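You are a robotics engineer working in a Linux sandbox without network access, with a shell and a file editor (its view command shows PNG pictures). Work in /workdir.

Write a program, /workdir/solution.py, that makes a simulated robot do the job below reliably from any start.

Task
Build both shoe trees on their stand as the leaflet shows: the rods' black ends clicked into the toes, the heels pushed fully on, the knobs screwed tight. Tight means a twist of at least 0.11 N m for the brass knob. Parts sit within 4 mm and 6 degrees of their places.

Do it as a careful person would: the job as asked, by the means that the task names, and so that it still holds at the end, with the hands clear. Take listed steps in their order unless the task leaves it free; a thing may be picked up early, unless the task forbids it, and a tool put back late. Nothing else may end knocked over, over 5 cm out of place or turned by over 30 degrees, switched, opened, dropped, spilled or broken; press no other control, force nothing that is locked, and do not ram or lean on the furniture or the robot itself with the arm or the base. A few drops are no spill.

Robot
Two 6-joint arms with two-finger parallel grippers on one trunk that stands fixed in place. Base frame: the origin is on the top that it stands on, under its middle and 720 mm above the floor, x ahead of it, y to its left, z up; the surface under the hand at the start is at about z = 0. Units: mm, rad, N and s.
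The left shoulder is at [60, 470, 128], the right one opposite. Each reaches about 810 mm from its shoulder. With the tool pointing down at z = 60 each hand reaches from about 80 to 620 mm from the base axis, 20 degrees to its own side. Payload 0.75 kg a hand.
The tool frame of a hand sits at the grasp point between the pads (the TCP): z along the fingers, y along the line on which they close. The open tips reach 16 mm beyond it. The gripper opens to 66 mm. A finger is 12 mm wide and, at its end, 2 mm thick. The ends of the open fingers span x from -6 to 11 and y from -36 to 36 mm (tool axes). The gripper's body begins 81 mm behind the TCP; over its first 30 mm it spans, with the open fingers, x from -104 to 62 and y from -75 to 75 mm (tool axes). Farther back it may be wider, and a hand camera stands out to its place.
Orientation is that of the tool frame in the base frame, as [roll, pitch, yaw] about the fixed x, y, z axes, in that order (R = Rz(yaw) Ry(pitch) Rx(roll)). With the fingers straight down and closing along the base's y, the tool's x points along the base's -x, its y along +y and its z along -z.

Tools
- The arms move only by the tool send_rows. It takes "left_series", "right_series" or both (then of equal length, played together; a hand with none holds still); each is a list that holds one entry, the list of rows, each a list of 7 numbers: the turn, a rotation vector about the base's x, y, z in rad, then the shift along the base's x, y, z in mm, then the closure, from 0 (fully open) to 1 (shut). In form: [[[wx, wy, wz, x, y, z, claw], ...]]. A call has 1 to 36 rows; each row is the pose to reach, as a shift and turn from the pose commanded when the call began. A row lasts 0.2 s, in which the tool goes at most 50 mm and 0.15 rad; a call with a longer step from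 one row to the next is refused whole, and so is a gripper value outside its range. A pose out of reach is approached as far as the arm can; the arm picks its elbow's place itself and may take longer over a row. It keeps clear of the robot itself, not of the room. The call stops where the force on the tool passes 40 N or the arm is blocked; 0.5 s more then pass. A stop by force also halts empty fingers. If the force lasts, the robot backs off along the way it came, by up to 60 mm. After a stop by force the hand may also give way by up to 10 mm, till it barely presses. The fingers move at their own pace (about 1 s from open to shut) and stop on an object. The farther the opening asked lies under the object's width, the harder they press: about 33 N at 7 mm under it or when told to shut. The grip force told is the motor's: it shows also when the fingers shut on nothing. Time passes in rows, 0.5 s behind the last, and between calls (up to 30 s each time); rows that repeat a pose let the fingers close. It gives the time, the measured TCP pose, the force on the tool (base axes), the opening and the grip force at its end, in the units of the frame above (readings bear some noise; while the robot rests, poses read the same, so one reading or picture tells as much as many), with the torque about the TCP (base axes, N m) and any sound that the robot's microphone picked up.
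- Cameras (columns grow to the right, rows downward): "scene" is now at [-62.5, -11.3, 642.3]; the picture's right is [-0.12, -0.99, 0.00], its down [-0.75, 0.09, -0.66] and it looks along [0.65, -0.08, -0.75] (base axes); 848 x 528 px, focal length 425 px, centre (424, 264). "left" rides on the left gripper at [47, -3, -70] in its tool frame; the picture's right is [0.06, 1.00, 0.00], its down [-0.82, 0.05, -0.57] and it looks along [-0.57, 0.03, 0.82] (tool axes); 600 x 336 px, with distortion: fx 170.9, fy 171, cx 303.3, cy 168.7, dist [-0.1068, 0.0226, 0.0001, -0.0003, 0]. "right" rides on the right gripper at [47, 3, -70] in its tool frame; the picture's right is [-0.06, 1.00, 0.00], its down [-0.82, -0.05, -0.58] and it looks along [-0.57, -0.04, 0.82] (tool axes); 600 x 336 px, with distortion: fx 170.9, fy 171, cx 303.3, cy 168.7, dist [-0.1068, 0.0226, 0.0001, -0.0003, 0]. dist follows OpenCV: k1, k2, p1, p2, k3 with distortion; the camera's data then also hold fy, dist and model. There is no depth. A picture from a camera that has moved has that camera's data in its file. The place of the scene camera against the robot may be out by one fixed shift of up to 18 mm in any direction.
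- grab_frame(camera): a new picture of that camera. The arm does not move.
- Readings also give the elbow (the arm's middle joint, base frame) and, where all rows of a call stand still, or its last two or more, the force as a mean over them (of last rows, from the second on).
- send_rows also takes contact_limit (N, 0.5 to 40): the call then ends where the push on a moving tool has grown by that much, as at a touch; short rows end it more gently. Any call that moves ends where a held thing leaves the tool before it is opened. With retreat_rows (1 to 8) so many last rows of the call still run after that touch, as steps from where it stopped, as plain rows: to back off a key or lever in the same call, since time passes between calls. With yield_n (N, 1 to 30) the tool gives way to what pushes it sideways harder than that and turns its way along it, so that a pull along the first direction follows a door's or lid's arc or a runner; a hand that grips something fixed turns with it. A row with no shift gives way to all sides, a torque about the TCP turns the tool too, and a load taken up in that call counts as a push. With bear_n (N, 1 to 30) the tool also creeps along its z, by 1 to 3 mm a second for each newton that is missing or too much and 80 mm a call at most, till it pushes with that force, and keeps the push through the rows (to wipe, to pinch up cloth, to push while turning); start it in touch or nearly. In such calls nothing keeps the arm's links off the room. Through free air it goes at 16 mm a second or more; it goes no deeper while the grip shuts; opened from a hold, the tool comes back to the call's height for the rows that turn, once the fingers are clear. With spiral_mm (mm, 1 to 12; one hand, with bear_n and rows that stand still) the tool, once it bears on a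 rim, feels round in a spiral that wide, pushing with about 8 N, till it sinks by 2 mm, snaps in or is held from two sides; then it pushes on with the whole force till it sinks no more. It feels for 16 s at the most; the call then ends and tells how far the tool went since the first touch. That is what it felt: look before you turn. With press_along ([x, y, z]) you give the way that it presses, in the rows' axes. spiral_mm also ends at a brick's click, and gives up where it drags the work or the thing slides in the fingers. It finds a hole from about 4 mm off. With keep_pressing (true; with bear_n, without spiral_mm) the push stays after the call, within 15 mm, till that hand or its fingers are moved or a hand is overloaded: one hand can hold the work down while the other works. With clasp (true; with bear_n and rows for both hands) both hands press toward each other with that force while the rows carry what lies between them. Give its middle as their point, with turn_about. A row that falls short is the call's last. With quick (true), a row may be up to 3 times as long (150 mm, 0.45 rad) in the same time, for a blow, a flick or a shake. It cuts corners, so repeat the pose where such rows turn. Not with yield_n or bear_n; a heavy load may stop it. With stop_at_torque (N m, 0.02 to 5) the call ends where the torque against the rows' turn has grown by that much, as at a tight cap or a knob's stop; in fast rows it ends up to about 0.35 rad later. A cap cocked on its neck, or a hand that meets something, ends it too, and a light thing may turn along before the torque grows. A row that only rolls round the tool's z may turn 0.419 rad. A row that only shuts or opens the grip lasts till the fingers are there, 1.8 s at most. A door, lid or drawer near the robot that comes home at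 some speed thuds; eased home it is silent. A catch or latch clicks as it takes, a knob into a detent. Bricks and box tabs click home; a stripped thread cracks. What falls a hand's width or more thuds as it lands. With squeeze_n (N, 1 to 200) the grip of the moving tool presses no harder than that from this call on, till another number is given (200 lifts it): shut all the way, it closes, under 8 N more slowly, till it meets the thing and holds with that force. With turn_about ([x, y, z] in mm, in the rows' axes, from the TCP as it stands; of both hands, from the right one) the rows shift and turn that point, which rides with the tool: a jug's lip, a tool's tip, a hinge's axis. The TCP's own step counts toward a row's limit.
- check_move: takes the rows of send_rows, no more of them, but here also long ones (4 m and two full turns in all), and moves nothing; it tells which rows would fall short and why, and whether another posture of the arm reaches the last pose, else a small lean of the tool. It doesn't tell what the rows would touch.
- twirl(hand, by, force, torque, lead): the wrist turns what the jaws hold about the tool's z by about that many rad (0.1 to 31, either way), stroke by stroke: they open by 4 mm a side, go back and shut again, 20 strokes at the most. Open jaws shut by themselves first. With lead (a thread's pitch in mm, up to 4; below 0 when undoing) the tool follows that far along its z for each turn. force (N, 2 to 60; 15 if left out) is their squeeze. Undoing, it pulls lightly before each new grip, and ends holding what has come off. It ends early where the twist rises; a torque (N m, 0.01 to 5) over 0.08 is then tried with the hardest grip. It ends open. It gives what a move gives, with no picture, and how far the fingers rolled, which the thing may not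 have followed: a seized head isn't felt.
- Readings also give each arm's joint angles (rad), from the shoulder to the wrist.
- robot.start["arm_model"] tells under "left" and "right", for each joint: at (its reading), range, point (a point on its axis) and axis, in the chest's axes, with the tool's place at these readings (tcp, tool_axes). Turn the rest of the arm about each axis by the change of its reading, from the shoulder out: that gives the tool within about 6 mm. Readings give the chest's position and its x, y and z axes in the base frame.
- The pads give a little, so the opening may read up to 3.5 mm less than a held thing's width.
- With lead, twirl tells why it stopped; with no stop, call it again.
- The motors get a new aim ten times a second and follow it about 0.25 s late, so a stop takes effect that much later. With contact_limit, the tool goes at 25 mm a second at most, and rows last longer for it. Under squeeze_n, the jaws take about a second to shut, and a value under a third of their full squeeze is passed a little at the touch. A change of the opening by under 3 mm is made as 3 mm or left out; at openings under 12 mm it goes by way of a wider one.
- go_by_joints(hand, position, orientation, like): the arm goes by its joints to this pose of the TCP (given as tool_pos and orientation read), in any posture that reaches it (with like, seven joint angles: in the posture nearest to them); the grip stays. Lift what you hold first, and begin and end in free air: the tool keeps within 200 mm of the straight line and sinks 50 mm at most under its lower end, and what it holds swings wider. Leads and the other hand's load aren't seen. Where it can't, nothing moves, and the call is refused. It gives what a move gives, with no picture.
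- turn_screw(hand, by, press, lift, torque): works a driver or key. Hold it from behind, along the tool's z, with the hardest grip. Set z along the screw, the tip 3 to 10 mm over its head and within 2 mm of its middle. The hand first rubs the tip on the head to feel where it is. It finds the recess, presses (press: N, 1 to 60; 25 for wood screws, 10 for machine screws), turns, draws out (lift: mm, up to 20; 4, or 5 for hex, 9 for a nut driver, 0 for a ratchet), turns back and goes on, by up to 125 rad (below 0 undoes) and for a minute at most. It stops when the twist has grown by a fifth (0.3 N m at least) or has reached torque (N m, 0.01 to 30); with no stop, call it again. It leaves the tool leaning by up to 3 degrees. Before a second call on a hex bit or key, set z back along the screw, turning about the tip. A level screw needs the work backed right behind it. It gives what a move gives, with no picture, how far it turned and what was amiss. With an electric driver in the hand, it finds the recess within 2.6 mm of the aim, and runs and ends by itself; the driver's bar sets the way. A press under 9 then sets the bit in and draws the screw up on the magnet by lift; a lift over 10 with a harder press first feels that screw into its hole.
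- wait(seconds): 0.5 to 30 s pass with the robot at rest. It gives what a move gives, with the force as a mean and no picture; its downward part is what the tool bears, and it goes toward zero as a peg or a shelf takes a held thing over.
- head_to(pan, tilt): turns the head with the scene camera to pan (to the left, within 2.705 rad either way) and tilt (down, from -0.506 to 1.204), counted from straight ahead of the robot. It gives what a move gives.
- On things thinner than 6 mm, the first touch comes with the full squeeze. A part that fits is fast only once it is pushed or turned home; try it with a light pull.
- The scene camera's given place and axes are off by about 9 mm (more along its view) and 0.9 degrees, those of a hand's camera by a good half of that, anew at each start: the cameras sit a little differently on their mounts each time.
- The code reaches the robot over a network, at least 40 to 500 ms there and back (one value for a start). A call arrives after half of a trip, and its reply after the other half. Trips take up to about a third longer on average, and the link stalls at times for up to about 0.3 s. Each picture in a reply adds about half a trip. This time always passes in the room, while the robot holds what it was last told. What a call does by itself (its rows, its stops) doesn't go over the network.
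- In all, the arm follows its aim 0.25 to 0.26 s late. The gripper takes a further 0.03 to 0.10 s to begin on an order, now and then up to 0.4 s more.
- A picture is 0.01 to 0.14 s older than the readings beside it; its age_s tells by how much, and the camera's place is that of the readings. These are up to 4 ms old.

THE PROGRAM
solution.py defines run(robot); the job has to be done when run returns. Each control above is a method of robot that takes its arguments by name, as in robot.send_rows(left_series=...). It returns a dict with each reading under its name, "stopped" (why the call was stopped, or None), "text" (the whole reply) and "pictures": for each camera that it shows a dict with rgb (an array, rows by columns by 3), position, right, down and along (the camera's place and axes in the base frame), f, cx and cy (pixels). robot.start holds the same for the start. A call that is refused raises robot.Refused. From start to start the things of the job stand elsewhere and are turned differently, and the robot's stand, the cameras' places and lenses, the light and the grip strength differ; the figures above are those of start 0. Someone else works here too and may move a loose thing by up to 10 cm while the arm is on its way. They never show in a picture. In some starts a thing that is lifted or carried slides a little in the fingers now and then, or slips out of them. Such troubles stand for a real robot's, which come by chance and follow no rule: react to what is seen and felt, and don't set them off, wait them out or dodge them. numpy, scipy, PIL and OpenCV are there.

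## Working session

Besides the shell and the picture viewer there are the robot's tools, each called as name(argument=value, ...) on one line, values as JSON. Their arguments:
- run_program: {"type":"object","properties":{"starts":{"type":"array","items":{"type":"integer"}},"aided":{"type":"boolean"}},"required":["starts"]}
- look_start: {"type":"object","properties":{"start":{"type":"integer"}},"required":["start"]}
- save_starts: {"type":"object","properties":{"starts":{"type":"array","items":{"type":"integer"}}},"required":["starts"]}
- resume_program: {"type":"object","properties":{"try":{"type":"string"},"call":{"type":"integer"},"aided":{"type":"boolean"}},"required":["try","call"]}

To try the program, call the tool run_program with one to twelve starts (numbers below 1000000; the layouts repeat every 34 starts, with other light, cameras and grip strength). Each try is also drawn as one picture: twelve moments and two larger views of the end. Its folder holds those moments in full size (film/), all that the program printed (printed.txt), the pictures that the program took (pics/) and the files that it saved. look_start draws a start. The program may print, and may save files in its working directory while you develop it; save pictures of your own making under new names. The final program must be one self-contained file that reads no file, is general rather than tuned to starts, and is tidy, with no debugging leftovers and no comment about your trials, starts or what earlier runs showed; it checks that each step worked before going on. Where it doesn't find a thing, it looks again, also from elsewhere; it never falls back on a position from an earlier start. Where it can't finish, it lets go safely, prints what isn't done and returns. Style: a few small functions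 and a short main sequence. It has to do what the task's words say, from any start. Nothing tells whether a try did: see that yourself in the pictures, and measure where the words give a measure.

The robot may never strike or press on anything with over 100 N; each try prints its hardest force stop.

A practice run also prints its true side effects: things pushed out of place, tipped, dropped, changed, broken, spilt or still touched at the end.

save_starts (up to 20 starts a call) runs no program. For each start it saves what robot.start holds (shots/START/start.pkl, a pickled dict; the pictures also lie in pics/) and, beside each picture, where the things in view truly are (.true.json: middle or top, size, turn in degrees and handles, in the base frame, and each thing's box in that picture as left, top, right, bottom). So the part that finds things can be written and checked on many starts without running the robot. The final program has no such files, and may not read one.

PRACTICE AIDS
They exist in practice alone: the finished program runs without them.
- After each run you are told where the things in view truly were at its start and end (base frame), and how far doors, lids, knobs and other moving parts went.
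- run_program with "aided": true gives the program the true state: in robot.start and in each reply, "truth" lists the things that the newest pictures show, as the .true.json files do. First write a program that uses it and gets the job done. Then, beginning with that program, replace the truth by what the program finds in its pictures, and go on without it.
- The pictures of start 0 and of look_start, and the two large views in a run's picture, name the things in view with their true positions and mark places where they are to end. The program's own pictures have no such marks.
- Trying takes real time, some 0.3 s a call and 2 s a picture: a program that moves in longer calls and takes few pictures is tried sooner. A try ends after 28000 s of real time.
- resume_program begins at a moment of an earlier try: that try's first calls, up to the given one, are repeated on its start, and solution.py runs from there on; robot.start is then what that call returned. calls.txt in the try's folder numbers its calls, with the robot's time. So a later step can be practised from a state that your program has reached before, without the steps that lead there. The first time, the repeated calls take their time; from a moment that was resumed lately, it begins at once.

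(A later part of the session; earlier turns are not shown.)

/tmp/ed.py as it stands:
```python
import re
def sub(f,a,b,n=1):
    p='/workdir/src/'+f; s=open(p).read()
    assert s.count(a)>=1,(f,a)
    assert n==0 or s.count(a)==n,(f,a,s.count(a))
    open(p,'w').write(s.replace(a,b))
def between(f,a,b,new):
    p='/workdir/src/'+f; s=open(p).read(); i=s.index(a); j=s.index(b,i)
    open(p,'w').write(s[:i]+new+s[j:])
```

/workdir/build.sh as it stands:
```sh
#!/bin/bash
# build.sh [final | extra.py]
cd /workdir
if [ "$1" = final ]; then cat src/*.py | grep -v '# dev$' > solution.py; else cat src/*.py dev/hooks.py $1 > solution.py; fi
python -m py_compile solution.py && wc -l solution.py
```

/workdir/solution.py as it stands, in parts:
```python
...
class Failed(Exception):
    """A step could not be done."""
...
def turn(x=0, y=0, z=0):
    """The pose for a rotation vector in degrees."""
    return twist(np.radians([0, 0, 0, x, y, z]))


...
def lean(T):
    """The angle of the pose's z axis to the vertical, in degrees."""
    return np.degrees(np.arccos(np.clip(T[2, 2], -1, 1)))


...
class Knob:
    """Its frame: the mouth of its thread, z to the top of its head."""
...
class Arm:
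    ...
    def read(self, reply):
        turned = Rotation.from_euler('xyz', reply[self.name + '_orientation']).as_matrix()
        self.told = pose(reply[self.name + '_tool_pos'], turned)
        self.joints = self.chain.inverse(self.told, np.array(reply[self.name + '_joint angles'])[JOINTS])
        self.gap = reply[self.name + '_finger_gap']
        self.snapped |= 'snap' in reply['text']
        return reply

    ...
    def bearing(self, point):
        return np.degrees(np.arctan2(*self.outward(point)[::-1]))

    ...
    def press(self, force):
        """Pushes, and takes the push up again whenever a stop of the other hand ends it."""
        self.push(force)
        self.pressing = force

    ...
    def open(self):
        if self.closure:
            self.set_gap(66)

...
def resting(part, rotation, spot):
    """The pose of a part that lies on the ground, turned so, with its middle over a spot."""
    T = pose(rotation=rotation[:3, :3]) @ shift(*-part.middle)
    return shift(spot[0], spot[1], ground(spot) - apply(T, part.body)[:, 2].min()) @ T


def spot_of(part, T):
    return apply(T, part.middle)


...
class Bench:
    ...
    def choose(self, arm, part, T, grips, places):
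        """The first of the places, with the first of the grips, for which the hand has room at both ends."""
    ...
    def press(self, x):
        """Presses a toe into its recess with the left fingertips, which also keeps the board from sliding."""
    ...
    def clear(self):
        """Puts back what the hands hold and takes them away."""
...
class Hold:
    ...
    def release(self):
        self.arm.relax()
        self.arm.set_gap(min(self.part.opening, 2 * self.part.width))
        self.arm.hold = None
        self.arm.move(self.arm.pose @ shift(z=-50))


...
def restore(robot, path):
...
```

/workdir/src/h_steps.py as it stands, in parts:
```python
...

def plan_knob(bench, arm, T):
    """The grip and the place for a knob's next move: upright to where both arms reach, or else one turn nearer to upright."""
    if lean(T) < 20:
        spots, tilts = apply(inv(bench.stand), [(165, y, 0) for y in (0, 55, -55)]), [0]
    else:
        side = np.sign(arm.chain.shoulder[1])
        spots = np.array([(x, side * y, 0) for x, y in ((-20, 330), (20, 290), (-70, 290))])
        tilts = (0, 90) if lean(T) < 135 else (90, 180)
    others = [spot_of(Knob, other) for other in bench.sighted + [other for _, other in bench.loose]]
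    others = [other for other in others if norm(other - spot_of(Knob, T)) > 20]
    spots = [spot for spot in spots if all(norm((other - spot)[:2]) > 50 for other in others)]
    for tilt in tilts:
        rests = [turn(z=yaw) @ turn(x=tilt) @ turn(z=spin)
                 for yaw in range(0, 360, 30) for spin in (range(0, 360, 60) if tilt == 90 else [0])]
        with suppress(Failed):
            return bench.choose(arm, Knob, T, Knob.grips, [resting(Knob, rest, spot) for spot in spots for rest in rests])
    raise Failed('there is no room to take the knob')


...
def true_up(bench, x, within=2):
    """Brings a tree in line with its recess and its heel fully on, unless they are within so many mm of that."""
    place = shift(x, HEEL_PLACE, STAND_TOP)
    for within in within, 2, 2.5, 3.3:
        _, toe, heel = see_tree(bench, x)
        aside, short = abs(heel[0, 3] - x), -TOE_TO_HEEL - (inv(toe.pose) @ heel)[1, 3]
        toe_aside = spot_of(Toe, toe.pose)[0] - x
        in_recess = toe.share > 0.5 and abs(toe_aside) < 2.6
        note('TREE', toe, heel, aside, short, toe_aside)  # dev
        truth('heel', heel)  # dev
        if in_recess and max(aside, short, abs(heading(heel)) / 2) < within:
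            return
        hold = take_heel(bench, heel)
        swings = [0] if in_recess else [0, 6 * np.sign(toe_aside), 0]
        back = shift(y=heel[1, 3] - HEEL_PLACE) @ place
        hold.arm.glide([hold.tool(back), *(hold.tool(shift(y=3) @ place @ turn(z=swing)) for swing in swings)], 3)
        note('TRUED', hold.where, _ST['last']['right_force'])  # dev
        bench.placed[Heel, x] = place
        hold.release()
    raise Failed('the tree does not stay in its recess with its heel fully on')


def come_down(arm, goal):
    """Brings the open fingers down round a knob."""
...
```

```bash
cd /workdir; grep -n -E "choose|MISHAP|check|fetch_knob|TRUTH knob|put down|! " runs/025_start43/log.txt | awk -F: '$1>900' | cut -c1-260 | sed -n 1,70p
```

```text
902:870 1825s  TRUTH knob true [ -4. 334.  21.] mine-true [-0.1  0.7 -0.6] yaw 0.00 tilt 90 stand [340.0, -27.0, 29.0] -90.00 <-4.4 345.7 20.4 | h167.7 z(1.9 -88.1 -)>
903:871 1825s  choose  left Knob <-4.4 345.7 20.4 | h167.7 z(1.9 -88.1 -)> [<3.0 0.0 27.0 | h-0.0 z(0.0 0.0 -)> <2.6 1.5 27.0 | h30.0 z(0.0 0.0 -)> <1.5 2.6 27.0 | h60.0 z(0.0 0.0 -)> <0.0 3.0 27.0 | h90.0 z(0.0 0.0 -)> <-1.5 2.6 27.0 | h120.0 z(-0.0 0.0 -)> <
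920:897 1883s  put down <-18.4 329.7 10.2 | h1.7 z(0.2 0.1 +)>
940:914 1920s  TRUTH knob true [-18. 329.  20.] mine-true [0.2 0.7 0. ] yaw 20.00 tilt 0 stand [340.0, -27.0, 29.0] -90.00 <-17.8 329.7 9.0 | h-0.1 z(0.0 -0.0 +)>
941:915 1920s  choose  left Knob <-17.8 329.7 9.0 | h-0.1 z(0.0 -0.0 +)> [<3.0 0.0 27.0 | h-0.0 z(0.0 0.0 -)> <2.6 1.5 27.0 | h30.0 z(0.0 0.0 -)> <1.5 2.6 27.0 | h60.0 z(0.0 0.0 -)> <0.0 3.0 27.0 | h90.0 z(0.0 0.0 -)> <-1.5 2.6 27.0 | h120.0 z(-0.0 0.0 -)> <-2
959:933 1962s  put down <-161.7 19.7 0.7 | h0.0 z(-0.3 0.2 +)>
979:949 1999s  TRUTH knob true [-162.   19.   11.] mine-true [-0.8 -0.7  0. ] yaw 17.00 tilt 0 stand [340.0, -27.0, 29.0] -90.00 <-162.8 18.3 0.0 | h-0.7 z(0.0 0.0 +)>
980:950 1999s  choose  right Knob <-162.8 18.3 0.0 | h-0.7 z(0.0 0.0 +)> [<-0.0 0.0 20.0 | h-0.0 z(0.0 0.0 -)> <-0.0 -0.0 20.0 | h30.0 z(0.0 0.0 -)> <-0.0 -0.0 20.0 | h60.0 z(0.0 0.0 -)> <-0.0 -0.0 20.0 | h90.0 z(0.0 0.0 -)> <0.0 -0.0 20.0 | h120.0 z(-0.0 0.0 
994:964 2032s fetch_knob -> 
999:969 2041s  put down <-160.6 18.8 0.1 | h-1.3 z(-0.3 -0.3 +)>
```

```bash
cd /workdir; grep -n -E "choose|MISHAP|check|fetch_knob|TRUTH knob|put down|! " runs/025_start43/log.txt | grep -v -E "Rod|Toe|Heel" | sed -E 's/\[<.*\] ->/->/' | cut -c1-220 | sed -n 1,90p
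```

```text
323:277 560s  put down <50.2 -118.3 31.5 | h-0.0 z(-0.0 -0.2 +)>
365:321 644s  > fetch_knob 
384:335 674s   TRUTH knob true [ -3. 347.  20.] mine-true [0.3 0.5 0. ] yaw -143.00 tilt 0 stand [343.0, -27.0, 29.0] -90.00 <-2.7 347.5 9.0 | h-1.3 z(0.0 -0.0 +)>
385:336 674s   choose  left Knob <-2.7 347.5 9.0 | h-1.3 z(0.0 -0.0 +)> -> [<3.0 0.0 27.0 | h-0.0 z(0.0 0.0 -)> <-164.4 19.4 0.0 | h-0.0 z(0.0 0.0 +)>]
403:354 718s   put down <-164.9 20.9 -0.1 | h-0.1 z(0.3 -0.2 +)>
423:370 753s   TRUTH knob true [-165.   20.   11.] mine-true [-0.5 -0.   0. ] yaw -142.00 tilt 0 stand [343.0, -27.0, 29.0] -90.00 <-165.5 20.0 0.0 | h-0.9 z(0.0 0.0 +)>
424:371 753s   choose  right Knob <-165.5 20.0 0.0 | h-0.9 z(0.0 0.0 +)> -> [<-0.0 0.0 20.0 | h-0.0 z(0.0 0.0 -)> <-165.5 20.0 0.0 | h-0.9 z(0.0 0.0 +)>]
438:384 784s  fetch_knob -> 
449:396 811s  TRUTH knob true [ 52. -84.  93.] mine-true [-0.9  0.7 -0.1] yaw 69.00 tilt 0 stand [343.0, -27.0, 29.0] -90.00 <51.1 -83.3 81.9 | h-152.9 z(-0.2 0.0 +)>
462:410 836s     # check right hand would fall short: row 4 (row 4: joint 6 at its end (1 is at the shoulder); short by 8.0 mm and 2.53
596:590 1278s  TRUTH knob true [ 50. -82.  87.] mine-true [-0.8  0.1 -1.2] yaw 69.00 tilt 0 stand [342.0, -28.0, 29.0] -90.00 <49.2 -81.9 74.8 | h0.3 z(-0.0 0.0 +)>
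679:671 1405s > fetch_knob 
697:684 1433s  TRUTH knob true [116. 382.  20.] mine-true [ 0.8 -0.   0. ] yaw 23.00 tilt 0 stand [340.0, -27.0, 29.0] -90.00 <116.8 382.0 9.0 | h-0.8 z(0.0 -0.0 +)>
698:685 1433s  choose  left Knob <116.8 382.0 9.0 | h-0.8 z(0.0 -0.0 +)> -> [<0.0 3.0 27.0 | h90.0 z(0.0 0.0 -)> <-161.5 19.8 0.0 | h-0.0 z(0.0 0.0 +)>]
713:698 1462s      ! the left hand was stopped on its way
714:698 1462s MISHAP the left hand was stopped on its way
722:707 1482s > fetch_knob 
741:721 1512s  TRUTH knob true [104. 384.  21.] mine-true [ 1.1  0.4 -0.6] yaw 72.00 tilt 90 stand [340.0, -27.0, 29.0] -90.00 <115.8 382.0 20.4 | h80.7 z(-77.6 12.4 -)>
742:721 1512s      ! there is no room to take the knob
743:722 1512s  choose  left Knob <115.8 382.0 20.4 | h80.7 z(-77.6 12.4 -)> -> [<0.0 12.8 16.0 | h90.0 z(-0.0 -70.0 -)> <-20.0 343.0 20.4 | h-0.0 z(0.0 -90.0 +)>]
760:741 1559s  put down <-20.4 343.3 21.0 | h112.7 z(-0.1 -89.6 -)>
780:759 1599s  TRUTH knob true [-20. 332.  20.] mine-true [0.3 0.4 0.4] yaw 177.00 tilt 90 stand [340.0, -27.0, 29.0] -90.00 <-19.3 343.4 20.4 | h-163.7 z(-2.1 -87.9 -)>
781:759 1599s      ! there is no room to take the knob
782:760 1599s  choose  left Knob <-19.3 343.4 20.4 | h-163.7 z(-2.1 -87.9 -)> -> [<8.8 9.3 11.0 | h-45.0 z(-30.0 -60.0 -)> <-20.0 343.0 20.4 | h-0.0 z(0.0 -90.0 +)>]
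798:778 1638s  put down <-19.9 343.5 23.2 | h55.1 z(0.2 -89.6 +)>
818:795 1672s  TRUTH knob true [-20. 332.  21.] mine-true [ 0.2  0.1 -0.6] yaw -179.00 tilt 90 stand [340.0, -27.0, 29.0] -90.00 <-20.4 343.1 20.4 | h-175.6 z(3.3 -86.7 -)>
819:795 1672s      ! there is no room to take the knob
820:796 1672s  choose  left Knob <-20.4 343.1 20.4 | h-175.6 z(3.3 -86.7 -)> -> [<8.8 9.3 11.0 | h-45.0 z(-30.0 -60.0 -)> <-20.0 343.0 20.4 | h-0.0 z(0.0 -90.0 +)>]
836:814 1711s  put down <-19.8 344.1 20.3 | h67.4 z(0.0 -89.8 +)>
856:831 1744s  TRUTH knob true [-12. 332.  21.] mine-true [ 0.7  0.7 -0.6] yaw 0.00 tilt 90 stand [340.0, -27.0, 29.0] -90.00 <-11.5 343.7 20.4 | h-165.4 z(1.2 -88.8 -)>
857:831 1744s      ! there is no room to take the knob
858:832 1744s  choose  left Knob <-11.5 343.7 20.4 | h-165.4 z(1.2 -88.8 -)> -> [<8.8 9.3 11.0 | h-45.0 z(-30.0 -60.0 -)> <-20.0 343.0 20.4 | h-0.0 z(0.0 -90.0 +)>]
873:847 1779s      ! the left hand was stopped on its way
874:847 1779s MISHAP the left hand was stopped on its way
883:856 1795s > fetch_knob 
902:870 1825s  TRUTH knob true [ -4. 334.  21.] mine-true [-0.1  0.7 -0.6] yaw 0.00 tilt 90 stand [340.0, -27.0, 29.0] -90.00 <-4.4 345.7 20.4 | h167.7 z(1.9 -88.1 -)>
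903:871 1825s  choose  left Knob <-4.4 345.7 20.4 | h167.7 z(1.9 -88.1 -)> -> [<0.0 10.3 22.1 | h90.0 z(-0.0 -40.0 -)> <-20.0 330.0 9.0 | h-0.0 z(0.0 0.0 +)>]
920:897 1883s  put down <-18.4 329.7 10.2 | h1.7 z(0.2 0.1 +)>
940:914 1920s  TRUTH knob true [-18. 329.  20.] mine-true [0.2 0.7 0. ] yaw 20.00 tilt 0 stand [340.0, -27.0, 29.0] -90.00 <-17.8 329.7 9.0 | h-0.1 z(0.0 -0.0 +)>
941:915 1920s  choose  left Knob <-17.8 329.7 9.0 | h-0.1 z(0.0 -0.0 +)> -> [<2.6 1.5 27.0 | h30.0 z(0.0 0.0 -)> <-161.7 19.3 0.0 | h-0.0 z(0.0 0.0 +)>]
959:933 1962s  put down <-161.7 19.7 0.7 | h0.0 z(-0.3 0.2 +)>
979:949 1999s  TRUTH knob true [-162.   19.   11.] mine-true [-0.8 -0.7  0. ] yaw 17.00 tilt 0 stand [340.0, -27.0, 29.0] -90.00 <-162.8 18.3 0.0 | h-0.7 z(0.0 0.0 +)>
980:950 1999s  choose  right Knob <-162.8 18.3 0.0 | h-0.7 z(0.0 0.0 +)> -> [<-0.0 0.0 20.0 | h-0.0 z(0.0 0.0 -)> <-162.8 18.3 0.0 | h-0.7 z(0.0 0.0 +)>]
994:964 2032s fetch_knob -> 
999:969 2041s  put down <-160.6 18.8 0.1 | h-1.3 z(-0.3 -0.3 +)>
```

```bash
cd /workdir; cat > /tmp/e1.py <<'EOF'
exec(open('/tmp/ed.py').read())
sub('h_steps.py','''def plan_knob(bench, arm, T):''','''def knob_rests(T, tilt, bearing):
    """The ways to put a knob down. On its side it should lie across the arm, and otherwise than now."""
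    if tilt != 90:
        return [turn(z=yaw) @ turn(x=tilt) for yaw in range(0, 360, 30)]
    across = [turn(z=bearing + yaw + half) @ turn(x=90) for yaw in (0, 30, -30, 60, -60) for half in (0, 180)]
    return [rest @ turn(z=spin) for rest in across if rest[:3, 2] @ T[:3, 2] < 0.7 for spin in range(0, 360, 60)]


def plan_knob(bench, arm, T):''')
between('h_steps.py','''        rests = [turn(z=yaw) @ turn(x=tilt) @ turn(z=spin)''','''    raise Failed('there is no room to take the knob')''','''        places = [resting(Knob, rest, spot) for spot in spots for rest in knob_rests(T, tilt, arm.bearing(spot))]
        with suppress(Failed):
            return bench.choose(arm, Knob, T, Knob.grips, places)
''')
sub('h_steps.py','''        bench.placed[Heel, x] = place
        hold.release()
    raise Failed('the tree does not''','''        bench.placed[Heel, x] = place
        hold.release()
        if not in_recess:
            bench.press(x)
            bench.clear()
    raise Failed('the tree does not''')
EOF
python /tmp/e1.py; ./build.sh; cd /tmp/w; cat > t2.py <<'EOF'
import sys,time
exec(open('/workdir/solution.py').read())
class R:
    Refused=RuntimeError
    def check_move(s,**k): return dict(text='ok')
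b=restore(R(),'/workdir/runs/025_start43/cp_one0.pkl')
_ST['mute']=True
arm=b.left
rng=np.random.default_rng(0)
for k in range(24):
    spot=np.array([rng.uniform(-120,120),rng.uniform(220,400),0])
    T=resting(Knob,turn(z=rng.uniform(0,360))@turn(x=rng.choice([90,90,180])),spot); out=[]
    b.sighted=[];b.loose=[];t=time.time()
    for n in range(5):
        try: g,T=plan_knob(b,arm,T)
        except Failed: out.append('X'); break
        out.append('%d'%round(lean(T)))
        if lean(T)<10: break
        # as seen again
        T=resting(Knob,turn(z=np.degrees(np.arctan2(T[0,2],-T[1,2]))+rng.normal()*5)@turn(x=90),spot_of(Knob,T)) if lean(T)<135 else T
    print(spot.round(),out,'%.1fs'%(time.time()-t),flush=True)
EOF
python t2.py
```

```text
1877 solution.py
[ 33. 269.   0.] ['0'] 1.0s
[ 75. 384.   0.] ['0'] 1.0s
[ 55. 318.   0.] ['0'] 0.9s
[-119.  374.    0.] ['90', '0'] 4.1s
[-78. 375.   0.] ['0'] 1.1s
[-19. 225.   0.] ['90', '0'] 2.3s
[ 35. 331.   0.] ['0'] 1.9s
[115. 343.   0.] ['90', '0'] 3.6s
[-27. 244.   0.] ['90', '0'] 3.7s
[ -3. 380.   0.] ['0'] 0.7s
[-34. 323.   0.] ['90', '0'] 3.5s
[-26. 380.   0.] ['0'] 1.1s
[ 30. 235.   0.] ['0'] 1.6s
[-63. 378.   0.] ['90', '0'] 3.8s
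[-84. 301.   0.] ['90', '0'] 4.3s
[-23. 256.   0.] ['90', '0'] 2.8s
[-48. 341.   0.] ['90', '0'] 4.1s
[-95. 333.   0.] ['90', '0'] 4.4s
[109. 310.   0.] ['90', '0'] 4.4s
[108. 303.   0.] ['0'] 1.0s
[ -1. 315.   0.] ['0'] 1.1s
[ 56. 348.   0.] ['0'] 0.8s
[-92. 351.   0.] ['90', '0'] 4.1s
[ 87. 397.   0.] ['90', '0'] 4.4s
```

run_program(starts=[1033,1034,1035,1037,1040,1041,1042,1044,1046,1049,1050,1051])

```text
start 1033: the program ran to its end; ended at 2574 s after 1147 calls; force stops 0; side effects: none; picture: runs/026_start1033/film.png
truly, at the start (base frame, mm): cedar toe piece middle [288.0, 232.0, 35.0], turned -5.0 degrees; cedar heel piece middle [291.0, -468.0, 32.0], turned 125.0 degrees; cedar toe piece middle [402.0, 232.0, 35.0], turned 5.0 degrees; cedar heel piece middle [187.0, -381.0, 33.0], turned -38.0 degrees; steel rod middle [271.0, -267.0, 23.0], turned 0.0 degrees; steel rod middle [321.0, -267.0, 23.0], turned 0.0 degrees; brass knob middle [221.0, 229.0, 20.0], turned -112.0 degrees; steel rod middle [371.0, -267.0, 23.0], turned 0.0 degrees; steel rod middle [421.0, -267.0, 23.0], turned 0.0 degrees; brass knob middle [466.0, 325.0, 20.0], turned -46.0 degrees; shoe tree stand middle [345.0, -25.0, 29.0], turned -90.0 degrees; grey work board middle [345.0, -25.0, 12.0], turned -90.0 degrees; leaflet middle [616.0, 333.0, 133.0], turned -89.0 degrees; yellow football shirt middle [627.0, -15.0, 35.0], its own corners (two of the hem, then the upper outer ends) [[546.0, -11.0, 2.0], [622.0, 8.0, 1.0], [643.0, -113.0, 1.0], [566.0, 58.0, 3.0]], the middle of its top edge [719.0, -68.0, 2.0], 17% lying open
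truly, at the end (base frame, mm): cedar toe piece middle [291.0, 44.0, 52.0], turned 1.0 degrees; cedar heel piece middle [292.0, -111.0, 58.0], turned -90.0 degrees; cedar toe piece middle [390.0, 44.0, 52.0], turned 1.0 degrees; cedar heel piece middle [391.0, -111.0, 58.0], turned -90.0 degrees; steel rod middle [277.0, -51.0, 46.0], turned 1.0 degrees; steel rod middle [307.0, -51.0, 46.0], turned 0.0 degrees; brass knob middle [391.0, -111.0, 87.0], turned -21.0 degrees; steel rod middle [376.0, -51.0, 46.0], turned 1.0 degrees; steel rod middle [406.0, -51.0, 46.0], turned 1.0 degrees; brass knob middle [292.0, -111.0, 87.0], turned 176.0 degrees; shoe tree stand middle [340.0, -29.0, 29.0], turned -90.0 degrees; grey work board middle [341.0, -29.0, 12.0], turned -90.0 degrees; leaflet middle [616.0, 333.0, 133.0], turned -89.0 degrees; leaflet middle [619.0, -410.0, 133.0], turned -90.0 degrees
Both shoe trees are built.

start 1034: the program ran to its end; ended at 2503 s after 1134 calls; force stops 0; side effects: none; picture: runs/026_start1034/film.png
truly, at the start (base frame, mm): cedar toe piece middle [288.0, 232.0, 35.0], turned -5.0 degrees; cedar heel piece middle [329.0, -390.0, 35.0], turned 88.0 degrees; cedar toe piece middle [402.0, 232.0, 35.0], turned 5.0 degrees; cedar heel piece middle [330.0, -488.0, 26.0], turned 2.0 degrees; steel rod middle [271.0, -267.0, 23.0], turned 0.0 degrees; steel rod middle [321.0, -267.0, 23.0], turned 0.0 degrees; brass knob middle [347.0, 347.0, 20.0], turned 16.0 degrees; steel rod middle [371.0, -267.0, 23.0], turned 0.0 degrees; steel rod middle [421.0, -267.0, 23.0], turned 0.0 degrees; brass knob middle [408.0, 383.0, 20.0], turned -153.0 degrees; shoe tree stand middle [345.0, -25.0, 29.0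], turned -90.0 degrees; grey work board middle [345.0, -25.0, 12.0], turned -90.0 degrees; leaflet middle [619.0, 360.0, 133.0], turned -90.0 degrees; yellow football shirt middle [627.0, -15.0, 35.0], its own corners (two of the hem, then the upper outer ends) [[546.0, -11.0, 2.0], [622.0, 8.0, 1.0], [643.0, -113.0, 1.0], [566.0, 58.0, 3.0]], the middle of its top edge [719.0, -68.0, 2.0], 17% lying open; leaflet middle [619.0, -410.0, 133.0], turned -90.0 degrees
truly, at the end (base frame, mm): cedar toe piece middle [289.0, 45.0, 52.0], turned 0.0 degrees; cedar heel piece middle [392.0, -109.0, 58.0], turned -89.0 degrees; cedar toe piece middle [389.0, 45.0, 52.0], turned 1.0 degrees; cedar heel piece middle [291.0, -110.0, 58.0], turned -89.0 degrees; steel rod middle [275.0, -50.0, 46.0], turned 0.0 degrees; steel rod middle [305.0, -49.0, 46.0], turned 0.0 degrees; brass knob middle [392.0, -109.0, 87.0], turned -157.0 degrees; steel rod middle [376.0, -50.0, 46.0], turned 1.0 degrees; steel rod middle [406.0, -49.0, 46.0], turned 1.0 degrees; brass knob middle [291.0, -110.0, 87.0], turned 63.0 degrees; shoe tree stand middle [340.0, -28.0, 29.0], turned -90.0 degrees; grey work board middle [340.0, -28.0, 12.0], turned -90.0 degrees; leaflet middle [619.0, 360.0, 133.0], turned -90.0 degrees; leaflet middle [619.0, -410.0, 133.0], turned -90.0 degrees
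Both shoe trees are built.

start 1035: the program ran to its end; ended at 2497 s after 1212 calls; force stops 0; side effects: none; picture: runs/026_start1035/film.png
truly, at the start (base frame, mm): cedar toe piece middle [288.0, 232.0, 35.0], turned -5.0 degrees; cedar heel piece middle [276.0, -458.0, 32.0], turned -42.0 degrees; cedar toe piece middle [402.0, 232.0, 35.0], turned 5.0 degrees; cedar heel piece middle [378.0, -468.0, 31.0], turned -44.0 degrees; steel rod middle [271.0, -267.0, 23.0], turned 0.0 degrees; steel rod middle [321.0, -267.0, 23.0], turned 0.0 degrees; brass knob middle [355.0, 358.0, 20.0], turned 87.0 degrees; steel rod middle [371.0, -267.0, 23.0], turned 0.0 degrees; steel rod middle [421.0, -267.0, 23.0], turned 0.0 degrees; brass knob middle [250.0, 341.0, 20.0], turned -45.0 degrees; shoe tree stand middle [345.0, -25.0, 29.0], turned -90.0 degrees; grey work board middle [345.0, -25.0, 12.0], turned -90.0 degrees; yellow football shirt middle [627.0, -15.0, 35.0], its own corners (two of the hem, then the upper outer ends) [[546.0, -11.0, 2.0], [622.0, 8.0, 1.0], [643.0, -113.0, 1.0], [566.0, 58.0, 3.0]], the middle of its top edge [719.0, -68.0, 2.0], 17% lying open; leaflet middle [619.0, 360.0, 133.0], turned -90.0 degrees; leaflet middle [619.0, -410.0, 133.0], turned -90.0 degrees
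truly, at the end (base frame, mm): cedar toe piece middle [290.0, 48.0, 52.0], turned 0.0 degrees; cedar heel piece middle [289.0, -107.0, 58.0], turned -90.0 degrees; cedar toe piece middle [388.0, 48.0, 52.0], turned 1.0 degrees; cedar heel piece middle [390.0, -108.0, 58.0], turned -90.0 degrees; steel rod middle [274.0, -47.0, 46.0], turned 0.0 degrees; steel rod middle [304.0, -47.0, 46.0], turned 0.0 degrees; brass knob middle [289.0, -107.0, 87.0], turned -55.0 degrees; steel rod middle [375.0, -47.0, 46.0], turned 1.0 degrees; steel rod middle [405.0, -47.0, 46.0], turned 1.0 degrees; brass knob middle [390.0, -108.0, 87.0], turned 100.0 degrees; shoe tree stand middle [339.0, -26.0, 29.0], turned -90.0 degrees; grey work board middle [340.0, -25.0, 12.0], turned -90.0 degrees; leaflet middle [619.0, 360.0, 133.0], turned -90.0 degrees; leaflet middle [619.0, -410.0, 133.0], turned -90.0 degrees
Both shoe trees are built.

start 1037: the program ran to its end; ended at 2591 s after 1115 calls; force stops 0; side effects: none; picture: runs/026_start1037/film.png
truly, at the start (base frame, mm): cedar toe piece middle [288.0, 232.0, 35.0], turned -5.0 degrees; cedar heel piece middle [201.0, -328.0, 35.0], turned -76.0 degrees; cedar toe piece middle [402.0, 232.0, 35.0], turned 5.0 degrees; cedar heel piece middle [383.0, -405.0, 35.0], turned -170.0 degrees; steel rod middle [271.0, -267.0, 23.0], turned 0.0 degrees; steel rod middle [321.0, -267.0, 23.0], turned 0.0 degrees; brass knob middle [190.0, 250.0, 11.0], turned 43.0 degrees; steel rod middle [371.0, -267.0, 23.0], turned 0.0 degrees; steel rod middle [421.0, -267.0, 23.0], turned 0.0 degrees; brass knob middle [478.0, 187.0, 20.0], turned -156.0 degrees; shoe tree stand middle [345.0, -25.0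, 29.0], turned -90.0 degrees; grey work board middle [345.0, -25.0, 12.0], turned -90.0 degrees; leaflet middle [613.0, 352.0, 133.0], turned -89.0 degrees; yellow football shirt middle [627.0, -15.0, 35.0], its own corners (two of the hem, then the upper outer ends) [[546.0, -11.0, 2.0], [622.0, 8.0, 1.0], [643.0, -113.0, 1.0], [566.0, 58.0, 3.0]], the middle of its top edge [719.0, -68.0, 2.0], 17% lying open; leaflet middle [619.0, -410.0, 133.0], turned -90.0 degrees
truly, at the end (base frame, mm): cedar toe piece middle [286.0, 46.0, 52.0], turned 1.0 degrees; cedar heel piece middle [289.0, -109.0, 58.0], turned -89.0 degrees; cedar toe piece middle [386.0, 46.0, 52.0], turned 0.0 degrees; cedar heel piece middle [387.0, -109.0, 58.0], turned -90.0 degrees; steel rod middle [273.0, -49.0, 46.0], turned 1.0 degrees; steel rod middle [303.0, -49.0, 46.0], turned 1.0 degrees; brass knob middle [387.0, -109.0, 87.0], turned -111.0 degrees; steel rod middle [372.0, -49.0, 46.0], turned 0.0 degrees; steel rod middle [402.0, -49.0, 46.0], turned 0.0 degrees; brass knob middle [289.0, -109.0, 87.0], turned -178.0 degrees; shoe tree stand middle [336.0, -27.0, 29.0], turned -90.0 degrees; grey work board middle [337.0, -27.0, 12.0], turned -90.0 degrees; leaflet middle [613.0, 352.0, 133.0], turned -89.0 degrees; leaflet middle [619.0, -410.0, 133.0], turned -90.0 degrees
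Both shoe trees are built.

start 1040: the program ran to its end; ended at 2662 s after 1296 calls; force stops 4, the hardest at 40 N; side effects: none; picture: runs/026_start1040/film.png
truly, at the start (base frame, mm): cedar toe piece middle [288.0, 232.0, 35.0], turned -5.0 degrees; cedar heel piece middle [233.0, -464.0, 31.0], turned -67.0 degrees; cedar toe piece middle [402.0, 232.0, 35.0], turned 5.0 degrees; cedar heel piece middle [363.0, -496.0, 26.0], turned 7.0 degrees; steel rod middle [271.0, -267.0, 23.0], turned 0.0 degrees; steel rod middle [321.0, -267.0, 23.0], turned 0.0 degrees; brass knob middle [454.0, 382.0, 20.0], turned 122.0 degrees; steel rod middle [371.0, -267.0, 23.0], turned 0.0 degrees; steel rod middle [421.0, -267.0, 23.0], turned 0.0 degrees; brass knob middle [202.0, 312.0, 20.0], turned -174.0 degrees; shoe tree stand middle [345.0, -25.0, 29.0], turned -90.0 degrees; grey work board middle [345.0, -25.0, 12.0], turned -90.0 degrees; leaflet middle [611.0, 327.0, 133.0], turned -91.0 degrees; yellow football shirt middle [627.0, -15.0, 35.0], its own corners (two of the hem, then the upper outer ends) [[546.0, -11.0, 2.0], [622.0, 8.0, 1.0], [643.0, -113.0, 1.0], [566.0, 58.0, 3.0]], the middle of its top edge [719.0, -68.0, 2.0], 17% lying open
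truly, at the end (base frame, mm): cedar toe piece middle [287.0, 47.0, 52.0], turned 0.0 degrees; cedar heel piece middle [288.0, -108.0, 58.0], turned -89.0 degrees; cedar toe piece middle [387.0, 47.0, 52.0], turned 0.0 degrees; cedar heel piece middle [388.0, -107.0, 58.0], turned -90.0 degrees; steel rod middle [273.0, -48.0, 46.0], turned 0.0 degrees; steel rod middle [303.0, -48.0, 46.0], turned 0.0 degrees; brass knob middle [288.0, -108.0, 87.0], turned -13.0 degrees; steel rod middle [373.0, -47.0, 46.0], turned 0.0 degrees; steel rod middle [403.0, -47.0, 46.0], turned 0.0 degrees; brass knob middle [388.0, -107.0, 87.0], turned 36.0 degrees; shoe tree stand middle [337.0, -26.0, 29.0], turned -90.0 degrees; grey work board middle [338.0, -26.0, 12.0], turned -90.0 degrees; leaflet middle [611.0, 327.0, 133.0], turned -91.0 degrees; leaflet middle [619.0, -410.0, 133.0], turned -90.0 degrees
Both shoe trees are built.

start 1041: the program ran to its end; ended at 2435 s after 1122 calls; force stops 1, the hardest at 40 N; side effects: none; picture: runs/026_start1041/film.png
truly, at the start (base frame, mm): cedar toe piece middle [288.0, 232.0, 35.0], turned -5.0 degrees; cedar heel piece middle [397.0, -470.0, 31.0], turned 49.0 degrees; cedar toe piece middle [402.0, 232.0, 35.0], turned 5.0 degrees; cedar heel piece middle [183.0, -296.0, 32.0], turned 84.0 degrees; steel rod middle [271.0, -267.0, 23.0], turned 0.0 degrees; steel rod middle [321.0, -267.0, 23.0], turned 0.0 degrees; brass knob middle [286.0, 370.0, 20.0], turned 165.0 degrees; steel rod middle [371.0, -267.0, 23.0], turned 0.0 degrees; steel rod middle [421.0, -267.0, 23.0], turned 0.0 degrees; brass knob middle [479.0, 114.0, 20.0], turned -152.0 degrees; shoe tree stand middle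 [345.0, -25.0, 29.0], turned -90.0 degrees; grey work board middle [345.0, -25.0, 12.0], turned -90.0 degrees; yellow football shirt middle [627.0, -15.0, 35.0], its own corners (two of the hem, then the upper outer ends) [[546.0, -11.0, 2.0], [622.0, 8.0, 1.0], [643.0, -113.0, 1.0], [566.0, 58.0, 3.0]], the middle of its top edge [719.0, -68.0, 2.0], 17% lying open; leaflet middle [619.0, 360.0, 133.0], turned -90.0 degrees; leaflet middle [619.0, -410.0, 133.0], turned -90.0 degrees
truly, at the end (base frame, mm): cedar toe piece middle [286.0, 48.0, 52.0], turned 1.0 degrees; cedar heel piece middle [288.0, -107.0, 58.0], turned -89.0 degrees; cedar toe piece middle [387.0, 48.0, 52.0], turned 1.0 degrees; cedar heel piece middle [389.0, -107.0, 58.0], turned -90.0 degrees; steel rod middle [273.0, -47.0, 46.0], turned 1.0 degrees; steel rod middle [303.0, -47.0, 46.0], turned 1.0 degrees; brass knob middle [288.0, -107.0, 87.0], turned 19.0 degrees; steel rod middle [373.0, -47.0, 46.0], turned 1.0 degrees; steel rod middle [403.0, -46.0, 46.0], turned 1.0 degrees; brass knob middle [389.0, -107.0, 87.0], turned 146.0 degrees; shoe tree stand middle [337.0, -25.0, 29.0], turned -90.0 degrees; grey work board middle [338.0, -25.0, 12.0], turned -90.0 degrees; leaflet middle [619.0, 360.0, 133.0], turned -90.0 degrees; leaflet middle [619.0, -410.0, 133.0], turned -90.0 degrees
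Both shoe trees are built.

start 1042: the program ran to its end; ended at 2662 s after 1187 calls; force stops 2, the hardest at 40 N; side effects: none; picture: runs/026_start1042/film.png
truly, at the start (base frame, mm): cedar toe piece middle [288.0, 232.0, 35.0], turned -5.0 degrees; cedar heel piece middle [206.0, -477.0, 26.0], turned 75.0 degrees; cedar toe piece middle [402.0, 232.0, 35.0], turned 5.0 degrees; cedar heel piece middle [364.0, -401.0, 35.0], turned 13.0 degrees; steel rod middle [271.0, -267.0, 23.0], turned 0.0 degrees; steel rod middle [321.0, -267.0, 23.0], turned 0.0 degrees; brass knob middle [482.0, 362.0, 20.0], turned -94.0 degrees; steel rod middle [371.0, -267.0, 23.0], turned 0.0 degrees; steel rod middle [421.0, -267.0, 23.0], turned 0.0 degrees; brass knob middle [209.0, 248.0, 20.0], turned -68.0 degrees; leaflet middle [619.0, -410.0, 133.0], turned -90.0 degrees; shoe tree stand middle [345.0, -25.0, 29.0], turned -90.0 degrees; grey work board middle [345.0, -25.0, 12.0], turned -90.0 degrees; leaflet middle [616.0, 349.0, 133.0], turned -91.0 degrees
truly, at the end (base frame, mm): cedar toe piece middle [286.0, 47.0, 52.0], turned 1.0 degrees; cedar heel piece middle [288.0, -108.0, 58.0], turned -90.0 degrees; cedar toe piece middle [387.0, 47.0, 52.0], turned 1.0 degrees; cedar heel piece middle [390.0, -108.0, 58.0], turned -90.0 degrees; steel rod middle [272.0, -48.0, 46.0], turned 1.0 degrees; steel rod middle [302.0, -48.0, 46.0], turned 0.0 degrees; brass knob middle [288.0, -108.0, 87.0], turned -153.0 degrees; steel rod middle [374.0, -48.0, 46.0], turned 1.0 degrees; steel rod middle [404.0, -47.0, 46.0], turned 1.0 degrees; brass knob middle [390.0, -108.0, 87.0], turned 140.0 degrees; shoe tree stand middle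 [337.0, -27.0, 29.0], turned -90.0 degrees; grey work board middle [338.0, -26.0, 12.0], turned -90.0 degrees; leaflet middle [616.0, 349.0, 133.0], turned -91.0 degrees; leaflet middle [619.0, -410.0, 133.0], turned -90.0 degrees
Both shoe trees are built.

start 1044: the program ran to its end; ended at 1372 s after 590 calls; force stops 1, the hardest at 40 N; side effects: none; picture: runs/026_start1044/film.png
truly, at the start (base frame, mm): cedar toe piece middle [288.0, 232.0, 35.0], turned -5.0 degrees; cedar heel piece middle [366.0, -405.0, 35.0], turned 93.0 degrees; cedar toe piece middle [402.0, 232.0, 35.0], turned 5.0 degrees; cedar heel piece middle [215.0, -263.0, 35.0], turned -35.0 degrees; steel rod middle [271.0, -267.0, 23.0], turned 0.0 degrees; steel rod middle [321.0, -267.0, 23.0], turned 0.0 degrees; brass knob middle [250.0, 339.0, 20.0], turned -26.0 degrees; steel rod middle [371.0, -267.0, 23.0], turned 0.0 degrees; steel rod middle [421.0, -267.0, 23.0], turned 0.0 degrees; brass knob middle [191.0, 250.0, 11.0], turned -122.0 degrees; shoe tree stand middle [345.0, -25.0, 29.0], turned -90.0 degrees; grey work board middle [345.0, -25.0, 12.0], turned -90.0 degrees; yellow football shirt middle [627.0, -15.0, 35.0], its own corners (two of the hem, then the upper outer ends) [[546.0, -11.0, 2.0], [622.0, 8.0, 1.0], [643.0, -113.0, 1.0], [566.0, 58.0, 3.0]], the middle of its top edge [719.0, -68.0, 2.0], 17% lying open; leaflet middle [609.0, 346.0, 133.0], turned -89.0 degrees; leaflet middle [619.0, -410.0, 133.0], turned -90.0 degrees
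truly, at the end (base frame, mm): cedar toe piece middle [291.0, 45.0, 52.0], turned 1.0 degrees; cedar heel piece middle [365.0, -407.0, 35.0], turned 94.0 degrees; cedar toe piece middle [392.0, 45.0, 52.0], turned 1.0 degrees; cedar heel piece middle [214.0, -265.0, 35.0], turned -35.0 degrees; steel rod middle [268.0, -269.0, 23.0], turned 0.0 degrees; steel rod middle [308.0, -50.0, 46.0], turned 1.0 degrees; brass knob middle [248.0, 337.0, 20.0], turned -26.0 degrees; steel rod middle [378.0, -50.0, 46.0], turned 1.0 degrees; steel rod middle [408.0, -49.0, 46.0], turned 1.0 degrees; brass knob middle [190.0, 251.0, 11.0], turned -122.0 degrees; shoe tree stand middle [342.0, -28.0, 29.0], turned -90.0 degrees; grey work board middle [342.0, -27.0, 12.0], turned -90.0 degrees; leaflet middle [609.0, 346.0, 133.0], turned -89.0 degrees; leaflet middle [619.0, -410.0, 133.0], turned -90.0 degrees
Gave up: there is no room to take the rod. Not done: clicking the second rod into the near toe, pushing the far heel on, pushing the near heel on, starting the far knob, tightening the far knob, starting the near knob, tightening the near knob, checking the far tree, checking the near tree

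start 1046: the program ran to its end; ended at 2490 s after 1186 calls; force stops 3, the hardest at 40 N; side effects: none; picture: runs/026_start1046/film.png
truly, at the start (base frame, mm): cedar toe piece middle [288.0, 282.0, 35.0], turned -5.0 degrees; cedar heel piece middle [281.0, -416.0, 31.0], turned -176.0 degrees; cedar toe piece middle [402.0, 282.0, 35.0], turned 5.0 degrees; cedar heel piece middle [205.0, -274.0, 35.0], turned 78.0 degrees; steel rod middle [271.0, -217.0, 23.0], turned 0.0 degrees; steel rod middle [321.0, -217.0, 23.0], turned 0.0 degrees; brass knob middle [394.0, 444.0, 20.0], turned -1.0 degrees; steel rod middle [371.0, -217.0, 23.0], turned 0.0 degrees; steel rod middle [421.0, -217.0, 23.0], turned 0.0 degrees; brass knob middle [472.0, 459.0, 11.0], turned -37.0 degrees; shoe tree stand middle [345.0, 25.0, 29.0], turned -90.0 degrees; grey work board middle [345.0, 25.0, 12.0], turned -90.0 degrees; yellow football shirt middle [627.0, 35.0, 35.0], its own corners (two of the hem, then the upper outer ends) [[546.0, 40.0, 2.0], [622.0, 58.0, 1.0], [643.0, -63.0, 1.0], [566.0, 108.0, 3.0]], the middle of its top edge [719.0, -18.0, 2.0], 17% lying open; leaflet middle [619.0, -360.0, 133.0], turned -90.0 degrees; leaflet middle [605.0, 413.0, 133.0], turned -91.0 degrees
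truly, at the end (base frame, mm): cedar toe piece middle [287.0, 99.0, 52.0], turned 1.0 degrees; cedar heel piece middle [290.0, -56.0, 58.0], turned -89.0 degrees; cedar toe piece middle [386.0, 99.0, 52.0], turned 1.0 degrees; cedar heel piece middle [389.0, -56.0, 58.0], turned -90.0 degrees; steel rod middle [273.0, 4.0, 46.0], turned 1.0 degrees; steel rod middle [303.0, 5.0, 46.0], turned 1.0 degrees; brass knob middle [389.0, -56.0, 87.0], turned -145.0 degrees; steel rod middle [373.0, 4.0, 46.0], turned 1.0 degrees; steel rod middle [403.0, 5.0, 46.0], turned 1.0 degrees; brass knob middle [290.0, -56.0, 87.0], turned 67.0 degrees; shoe tree stand middle [337.0, 26.0, 29.0], turned -90.0 degrees; grey work board middle [338.0, 26.0, 12.0], turned -90.0 degrees; leaflet middle [619.0, -360.0, 133.0], turned -90.0 degrees; leaflet middle [605.0, 413.0, 133.0], turned -91.0 degrees
Both shoe trees are built.

start 1049: the program ran to its end; ended at 2726 s after 1151 calls; force stops 0; side effects: none; picture: runs/026_start1049/film.png
truly, at the start (base frame, mm): cedar toe piece middle [288.0, 282.0, 35.0], turned -5.0 degrees; cedar heel piece middle [224.0, -361.0, 35.0], turned 144.0 degrees; cedar toe piece middle [402.0, 282.0, 35.0], turned 5.0 degrees; cedar heel piece middle [399.0, -408.0, 33.0], turned 73.0 degrees; steel rod middle [271.0, -217.0, 23.0], turned 0.0 degrees; steel rod middle [321.0, -217.0, 23.0], turned 0.0 degrees; brass knob middle [433.0, 401.0, 20.0], turned 12.0 degrees; steel rod middle [371.0, -217.0, 23.0], turned 0.0 degrees; steel rod middle [421.0, -217.0, 23.0], turned 0.0 degrees; brass knob middle [214.0, 287.0, 20.0], turned -37.0 degrees; shoe tree stand middle [345.0, 25.0, 29.0], turned -90.0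 degrees; grey work board middle [345.0, 25.0, 12.0], turned -90.0 degrees; leaflet middle [614.0, 395.0, 133.0], turned -92.0 degrees; yellow football shirt middle [627.0, 35.0, 35.0], its own corners (two of the hem, then the upper outer ends) [[546.0, 39.0, 2.0], [622.0, 58.0, 1.0], [643.0, -63.0, 1.0], [566.0, 108.0, 3.0]], the middle of its top edge [719.0, -18.0, 2.0], 17% lying open; leaflet middle [619.0, -360.0, 133.0], turned -90.0 degrees
truly, at the end (base frame, mm): cedar toe piece middle [290.0, 92.0, 52.0], turned 1.0 degrees; cedar heel piece middle [392.0, -63.0, 58.0], turned -89.0 degrees; cedar toe piece middle [390.0, 92.0, 52.0], turned 1.0 degrees; cedar heel piece middle [291.0, -63.0, 58.0], turned -91.0 degrees; steel rod middle [276.0, -3.0, 46.0], turned 1.0 degrees; steel rod middle [306.0, -3.0, 46.0], turned 1.0 degrees; brass knob middle [291.0, -63.0, 87.0], turned -125.0 degrees; steel rod middle [376.0, -3.0, 46.0], turned 1.0 degrees; steel rod middle [406.0, -2.0, 46.0], turned 1.0 degrees; brass knob middle [392.0, -63.0, 87.0], turned -176.0 degrees; shoe tree stand middle [340.0, 19.0, 29.0], turned -90.0 degrees; grey work board middle [341.0, 19.0, 12.0], turned -90.0 degrees; leaflet middle [619.0, -360.0, 133.0], turned -90.0 degrees; leaflet middle [614.0, 395.0, 133.0], turned -92.0 degrees
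Both shoe trees are built.

start 1050: the program ran to its end; ended at 2726 s after 1255 calls; force stops 1, the hardest at 40 N; side effects: none; picture: runs/026_start1050/film.png
truly, at the start (base frame, mm): cedar toe piece middle [288.0, 232.0, 35.0], turned -5.0 degrees; cedar heel piece middle [366.0, -498.0, 26.0], turned 55.0 degrees; cedar toe piece middle [402.0, 232.0, 35.0], turned 5.0 degrees; cedar heel piece middle [215.0, -381.0, 35.0], turned 150.0 degrees; steel rod middle [271.0, -267.0, 23.0], turned 0.0 degrees; steel rod middle [321.0, -267.0, 23.0], turned 0.0 degrees; brass knob middle [410.0, 356.0, 20.0], turned -88.0 degrees; steel rod middle [371.0, -267.0, 23.0], turned 0.0 degrees; steel rod middle [421.0, -267.0, 23.0], turned 0.0 degrees; brass knob middle [221.0, 407.0, 11.0], turned 24.0 degrees; shoe tree stand middle [345.0, -25.0, 29.0], turned -90.0 degrees; grey work board middle [345.0, -25.0, 12.0], turned -90.0 degrees; yellow football shirt middle [627.0, -15.0, 35.0], its own corners (two of the hem, then the upper outer ends) [[546.0, -11.0, 2.0], [622.0, 8.0, 1.0], [643.0, -113.0, 1.0], [566.0, 58.0, 3.0]], the middle of its top edge [719.0, -68.0, 2.0], 17% lying open; leaflet middle [620.0, 338.0, 133.0], turned -89.0 degrees; leaflet middle [619.0, -410.0, 133.0], turned -90.0 degrees
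truly, at the end (base frame, mm): cedar toe piece middle [287.0, 48.0, 52.0], turned 1.0 degrees; cedar heel piece middle [290.0, -107.0, 58.0], turned -89.0 degrees; cedar toe piece middle [388.0, 48.0, 52.0], turned 0.0 degrees; cedar heel piece middle [388.0, -106.0, 58.0], turned -90.0 degrees; steel rod middle [274.0, -47.0, 46.0], turned 1.0 degrees; steel rod middle [304.0, -46.0, 46.0], turned 1.0 degrees; brass knob middle [290.0, -107.0, 87.0], turned 137.0 degrees; steel rod middle [373.0, -46.0, 46.0], turned 0.0 degrees; steel rod middle [403.0, -46.0, 46.0], turned 0.0 degrees; brass knob middle [388.0, -106.0, 87.0], turned -129.0 degrees; shoe tree stand middle [338.0, -25.0, 29.0], turned -90.0 degrees; grey work board middle [338.0, -25.0, 12.0], turned -90.0 degrees; leaflet middle [620.0, 338.0, 133.0], turned -89.0 degrees; leaflet middle [619.0, -410.0, 133.0], turned -90.0 degrees
Both shoe trees are built.

start 1051: the program ran to its end; ended at 2443 s after 1143 calls; force stops 2, the hardest at 40 N; side effects: none; picture: runs/026_start1051/film.png
truly, at the start (base frame, mm): cedar toe piece middle [288.0, 232.0, 35.0], turned -5.0 degrees; cedar heel piece middle [354.0, -406.0, 35.0], turned -164.0 degrees; cedar toe piece middle [402.0, 232.0, 35.0], turned 5.0 degrees; cedar heel piece middle [235.0, -483.0, 26.0], turned -166.0 degrees; steel rod middle [271.0, -267.0, 23.0], turned 0.0 degrees; steel rod middle [321.0, -267.0, 23.0], turned 0.0 degrees; brass knob middle [467.0, 215.0, 20.0], turned -82.0 degrees; steel rod middle [371.0, -267.0, 23.0], turned 0.0 degrees; steel rod middle [421.0, -267.0, 23.0], turned 0.0 degrees; brass knob middle [276.0, 344.0, 20.0], turned 25.0 degrees; shoe tree stand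 middle [345.0, -25.0, 29.0], turned -90.0 degrees; grey work board middle [345.0, -25.0, 12.0], turned -90.0 degrees; yellow football shirt middle [627.0, -15.0, 35.0], its own corners (two of the hem, then the upper outer ends) [[546.0, -11.0, 2.0], [622.0, 8.0, 1.0], [643.0, -113.0, 1.0], [566.0, 58.0, 3.0]], the middle of its top edge [719.0, -68.0, 2.0], 17% lying open; leaflet middle [608.0, 354.0, 133.0], turned -91.0 degrees; leaflet middle [619.0, -410.0, 133.0], turned -90.0 degrees
truly, at the end (base frame, mm): cedar toe piece middle [288.0, 50.0, 52.0], turned 1.0 degrees; cedar heel piece middle [390.0, -105.0, 58.0], turned -90.0 degrees; cedar toe piece middle [388.0, 50.0, 52.0], turned 1.0 degrees; cedar heel piece middle [290.0, -105.0, 58.0], turned -89.0 degrees; steel rod middle [275.0, -45.0, 46.0], turned 1.0 degrees; steel rod middle [305.0, -45.0, 46.0], turned 1.0 degrees; brass knob middle [290.0, -105.0, 87.0], turned 141.0 degrees; steel rod middle [375.0, -45.0, 46.0], turned 1.0 degrees; steel rod middle [405.0, -44.0, 46.0], turned 1.0 degrees; brass knob middle [390.0, -105.0, 87.0], turned -144.0 degrees; shoe tree stand middle [339.0, -23.0, 29.0], turned -90.0 degrees; grey work board middle [339.0, -23.0, 12.0], turned -90.0 degrees; leaflet middle [608.0, 354.0, 133.0], turned -91.0 degrees
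Both shoe trees are built.
```

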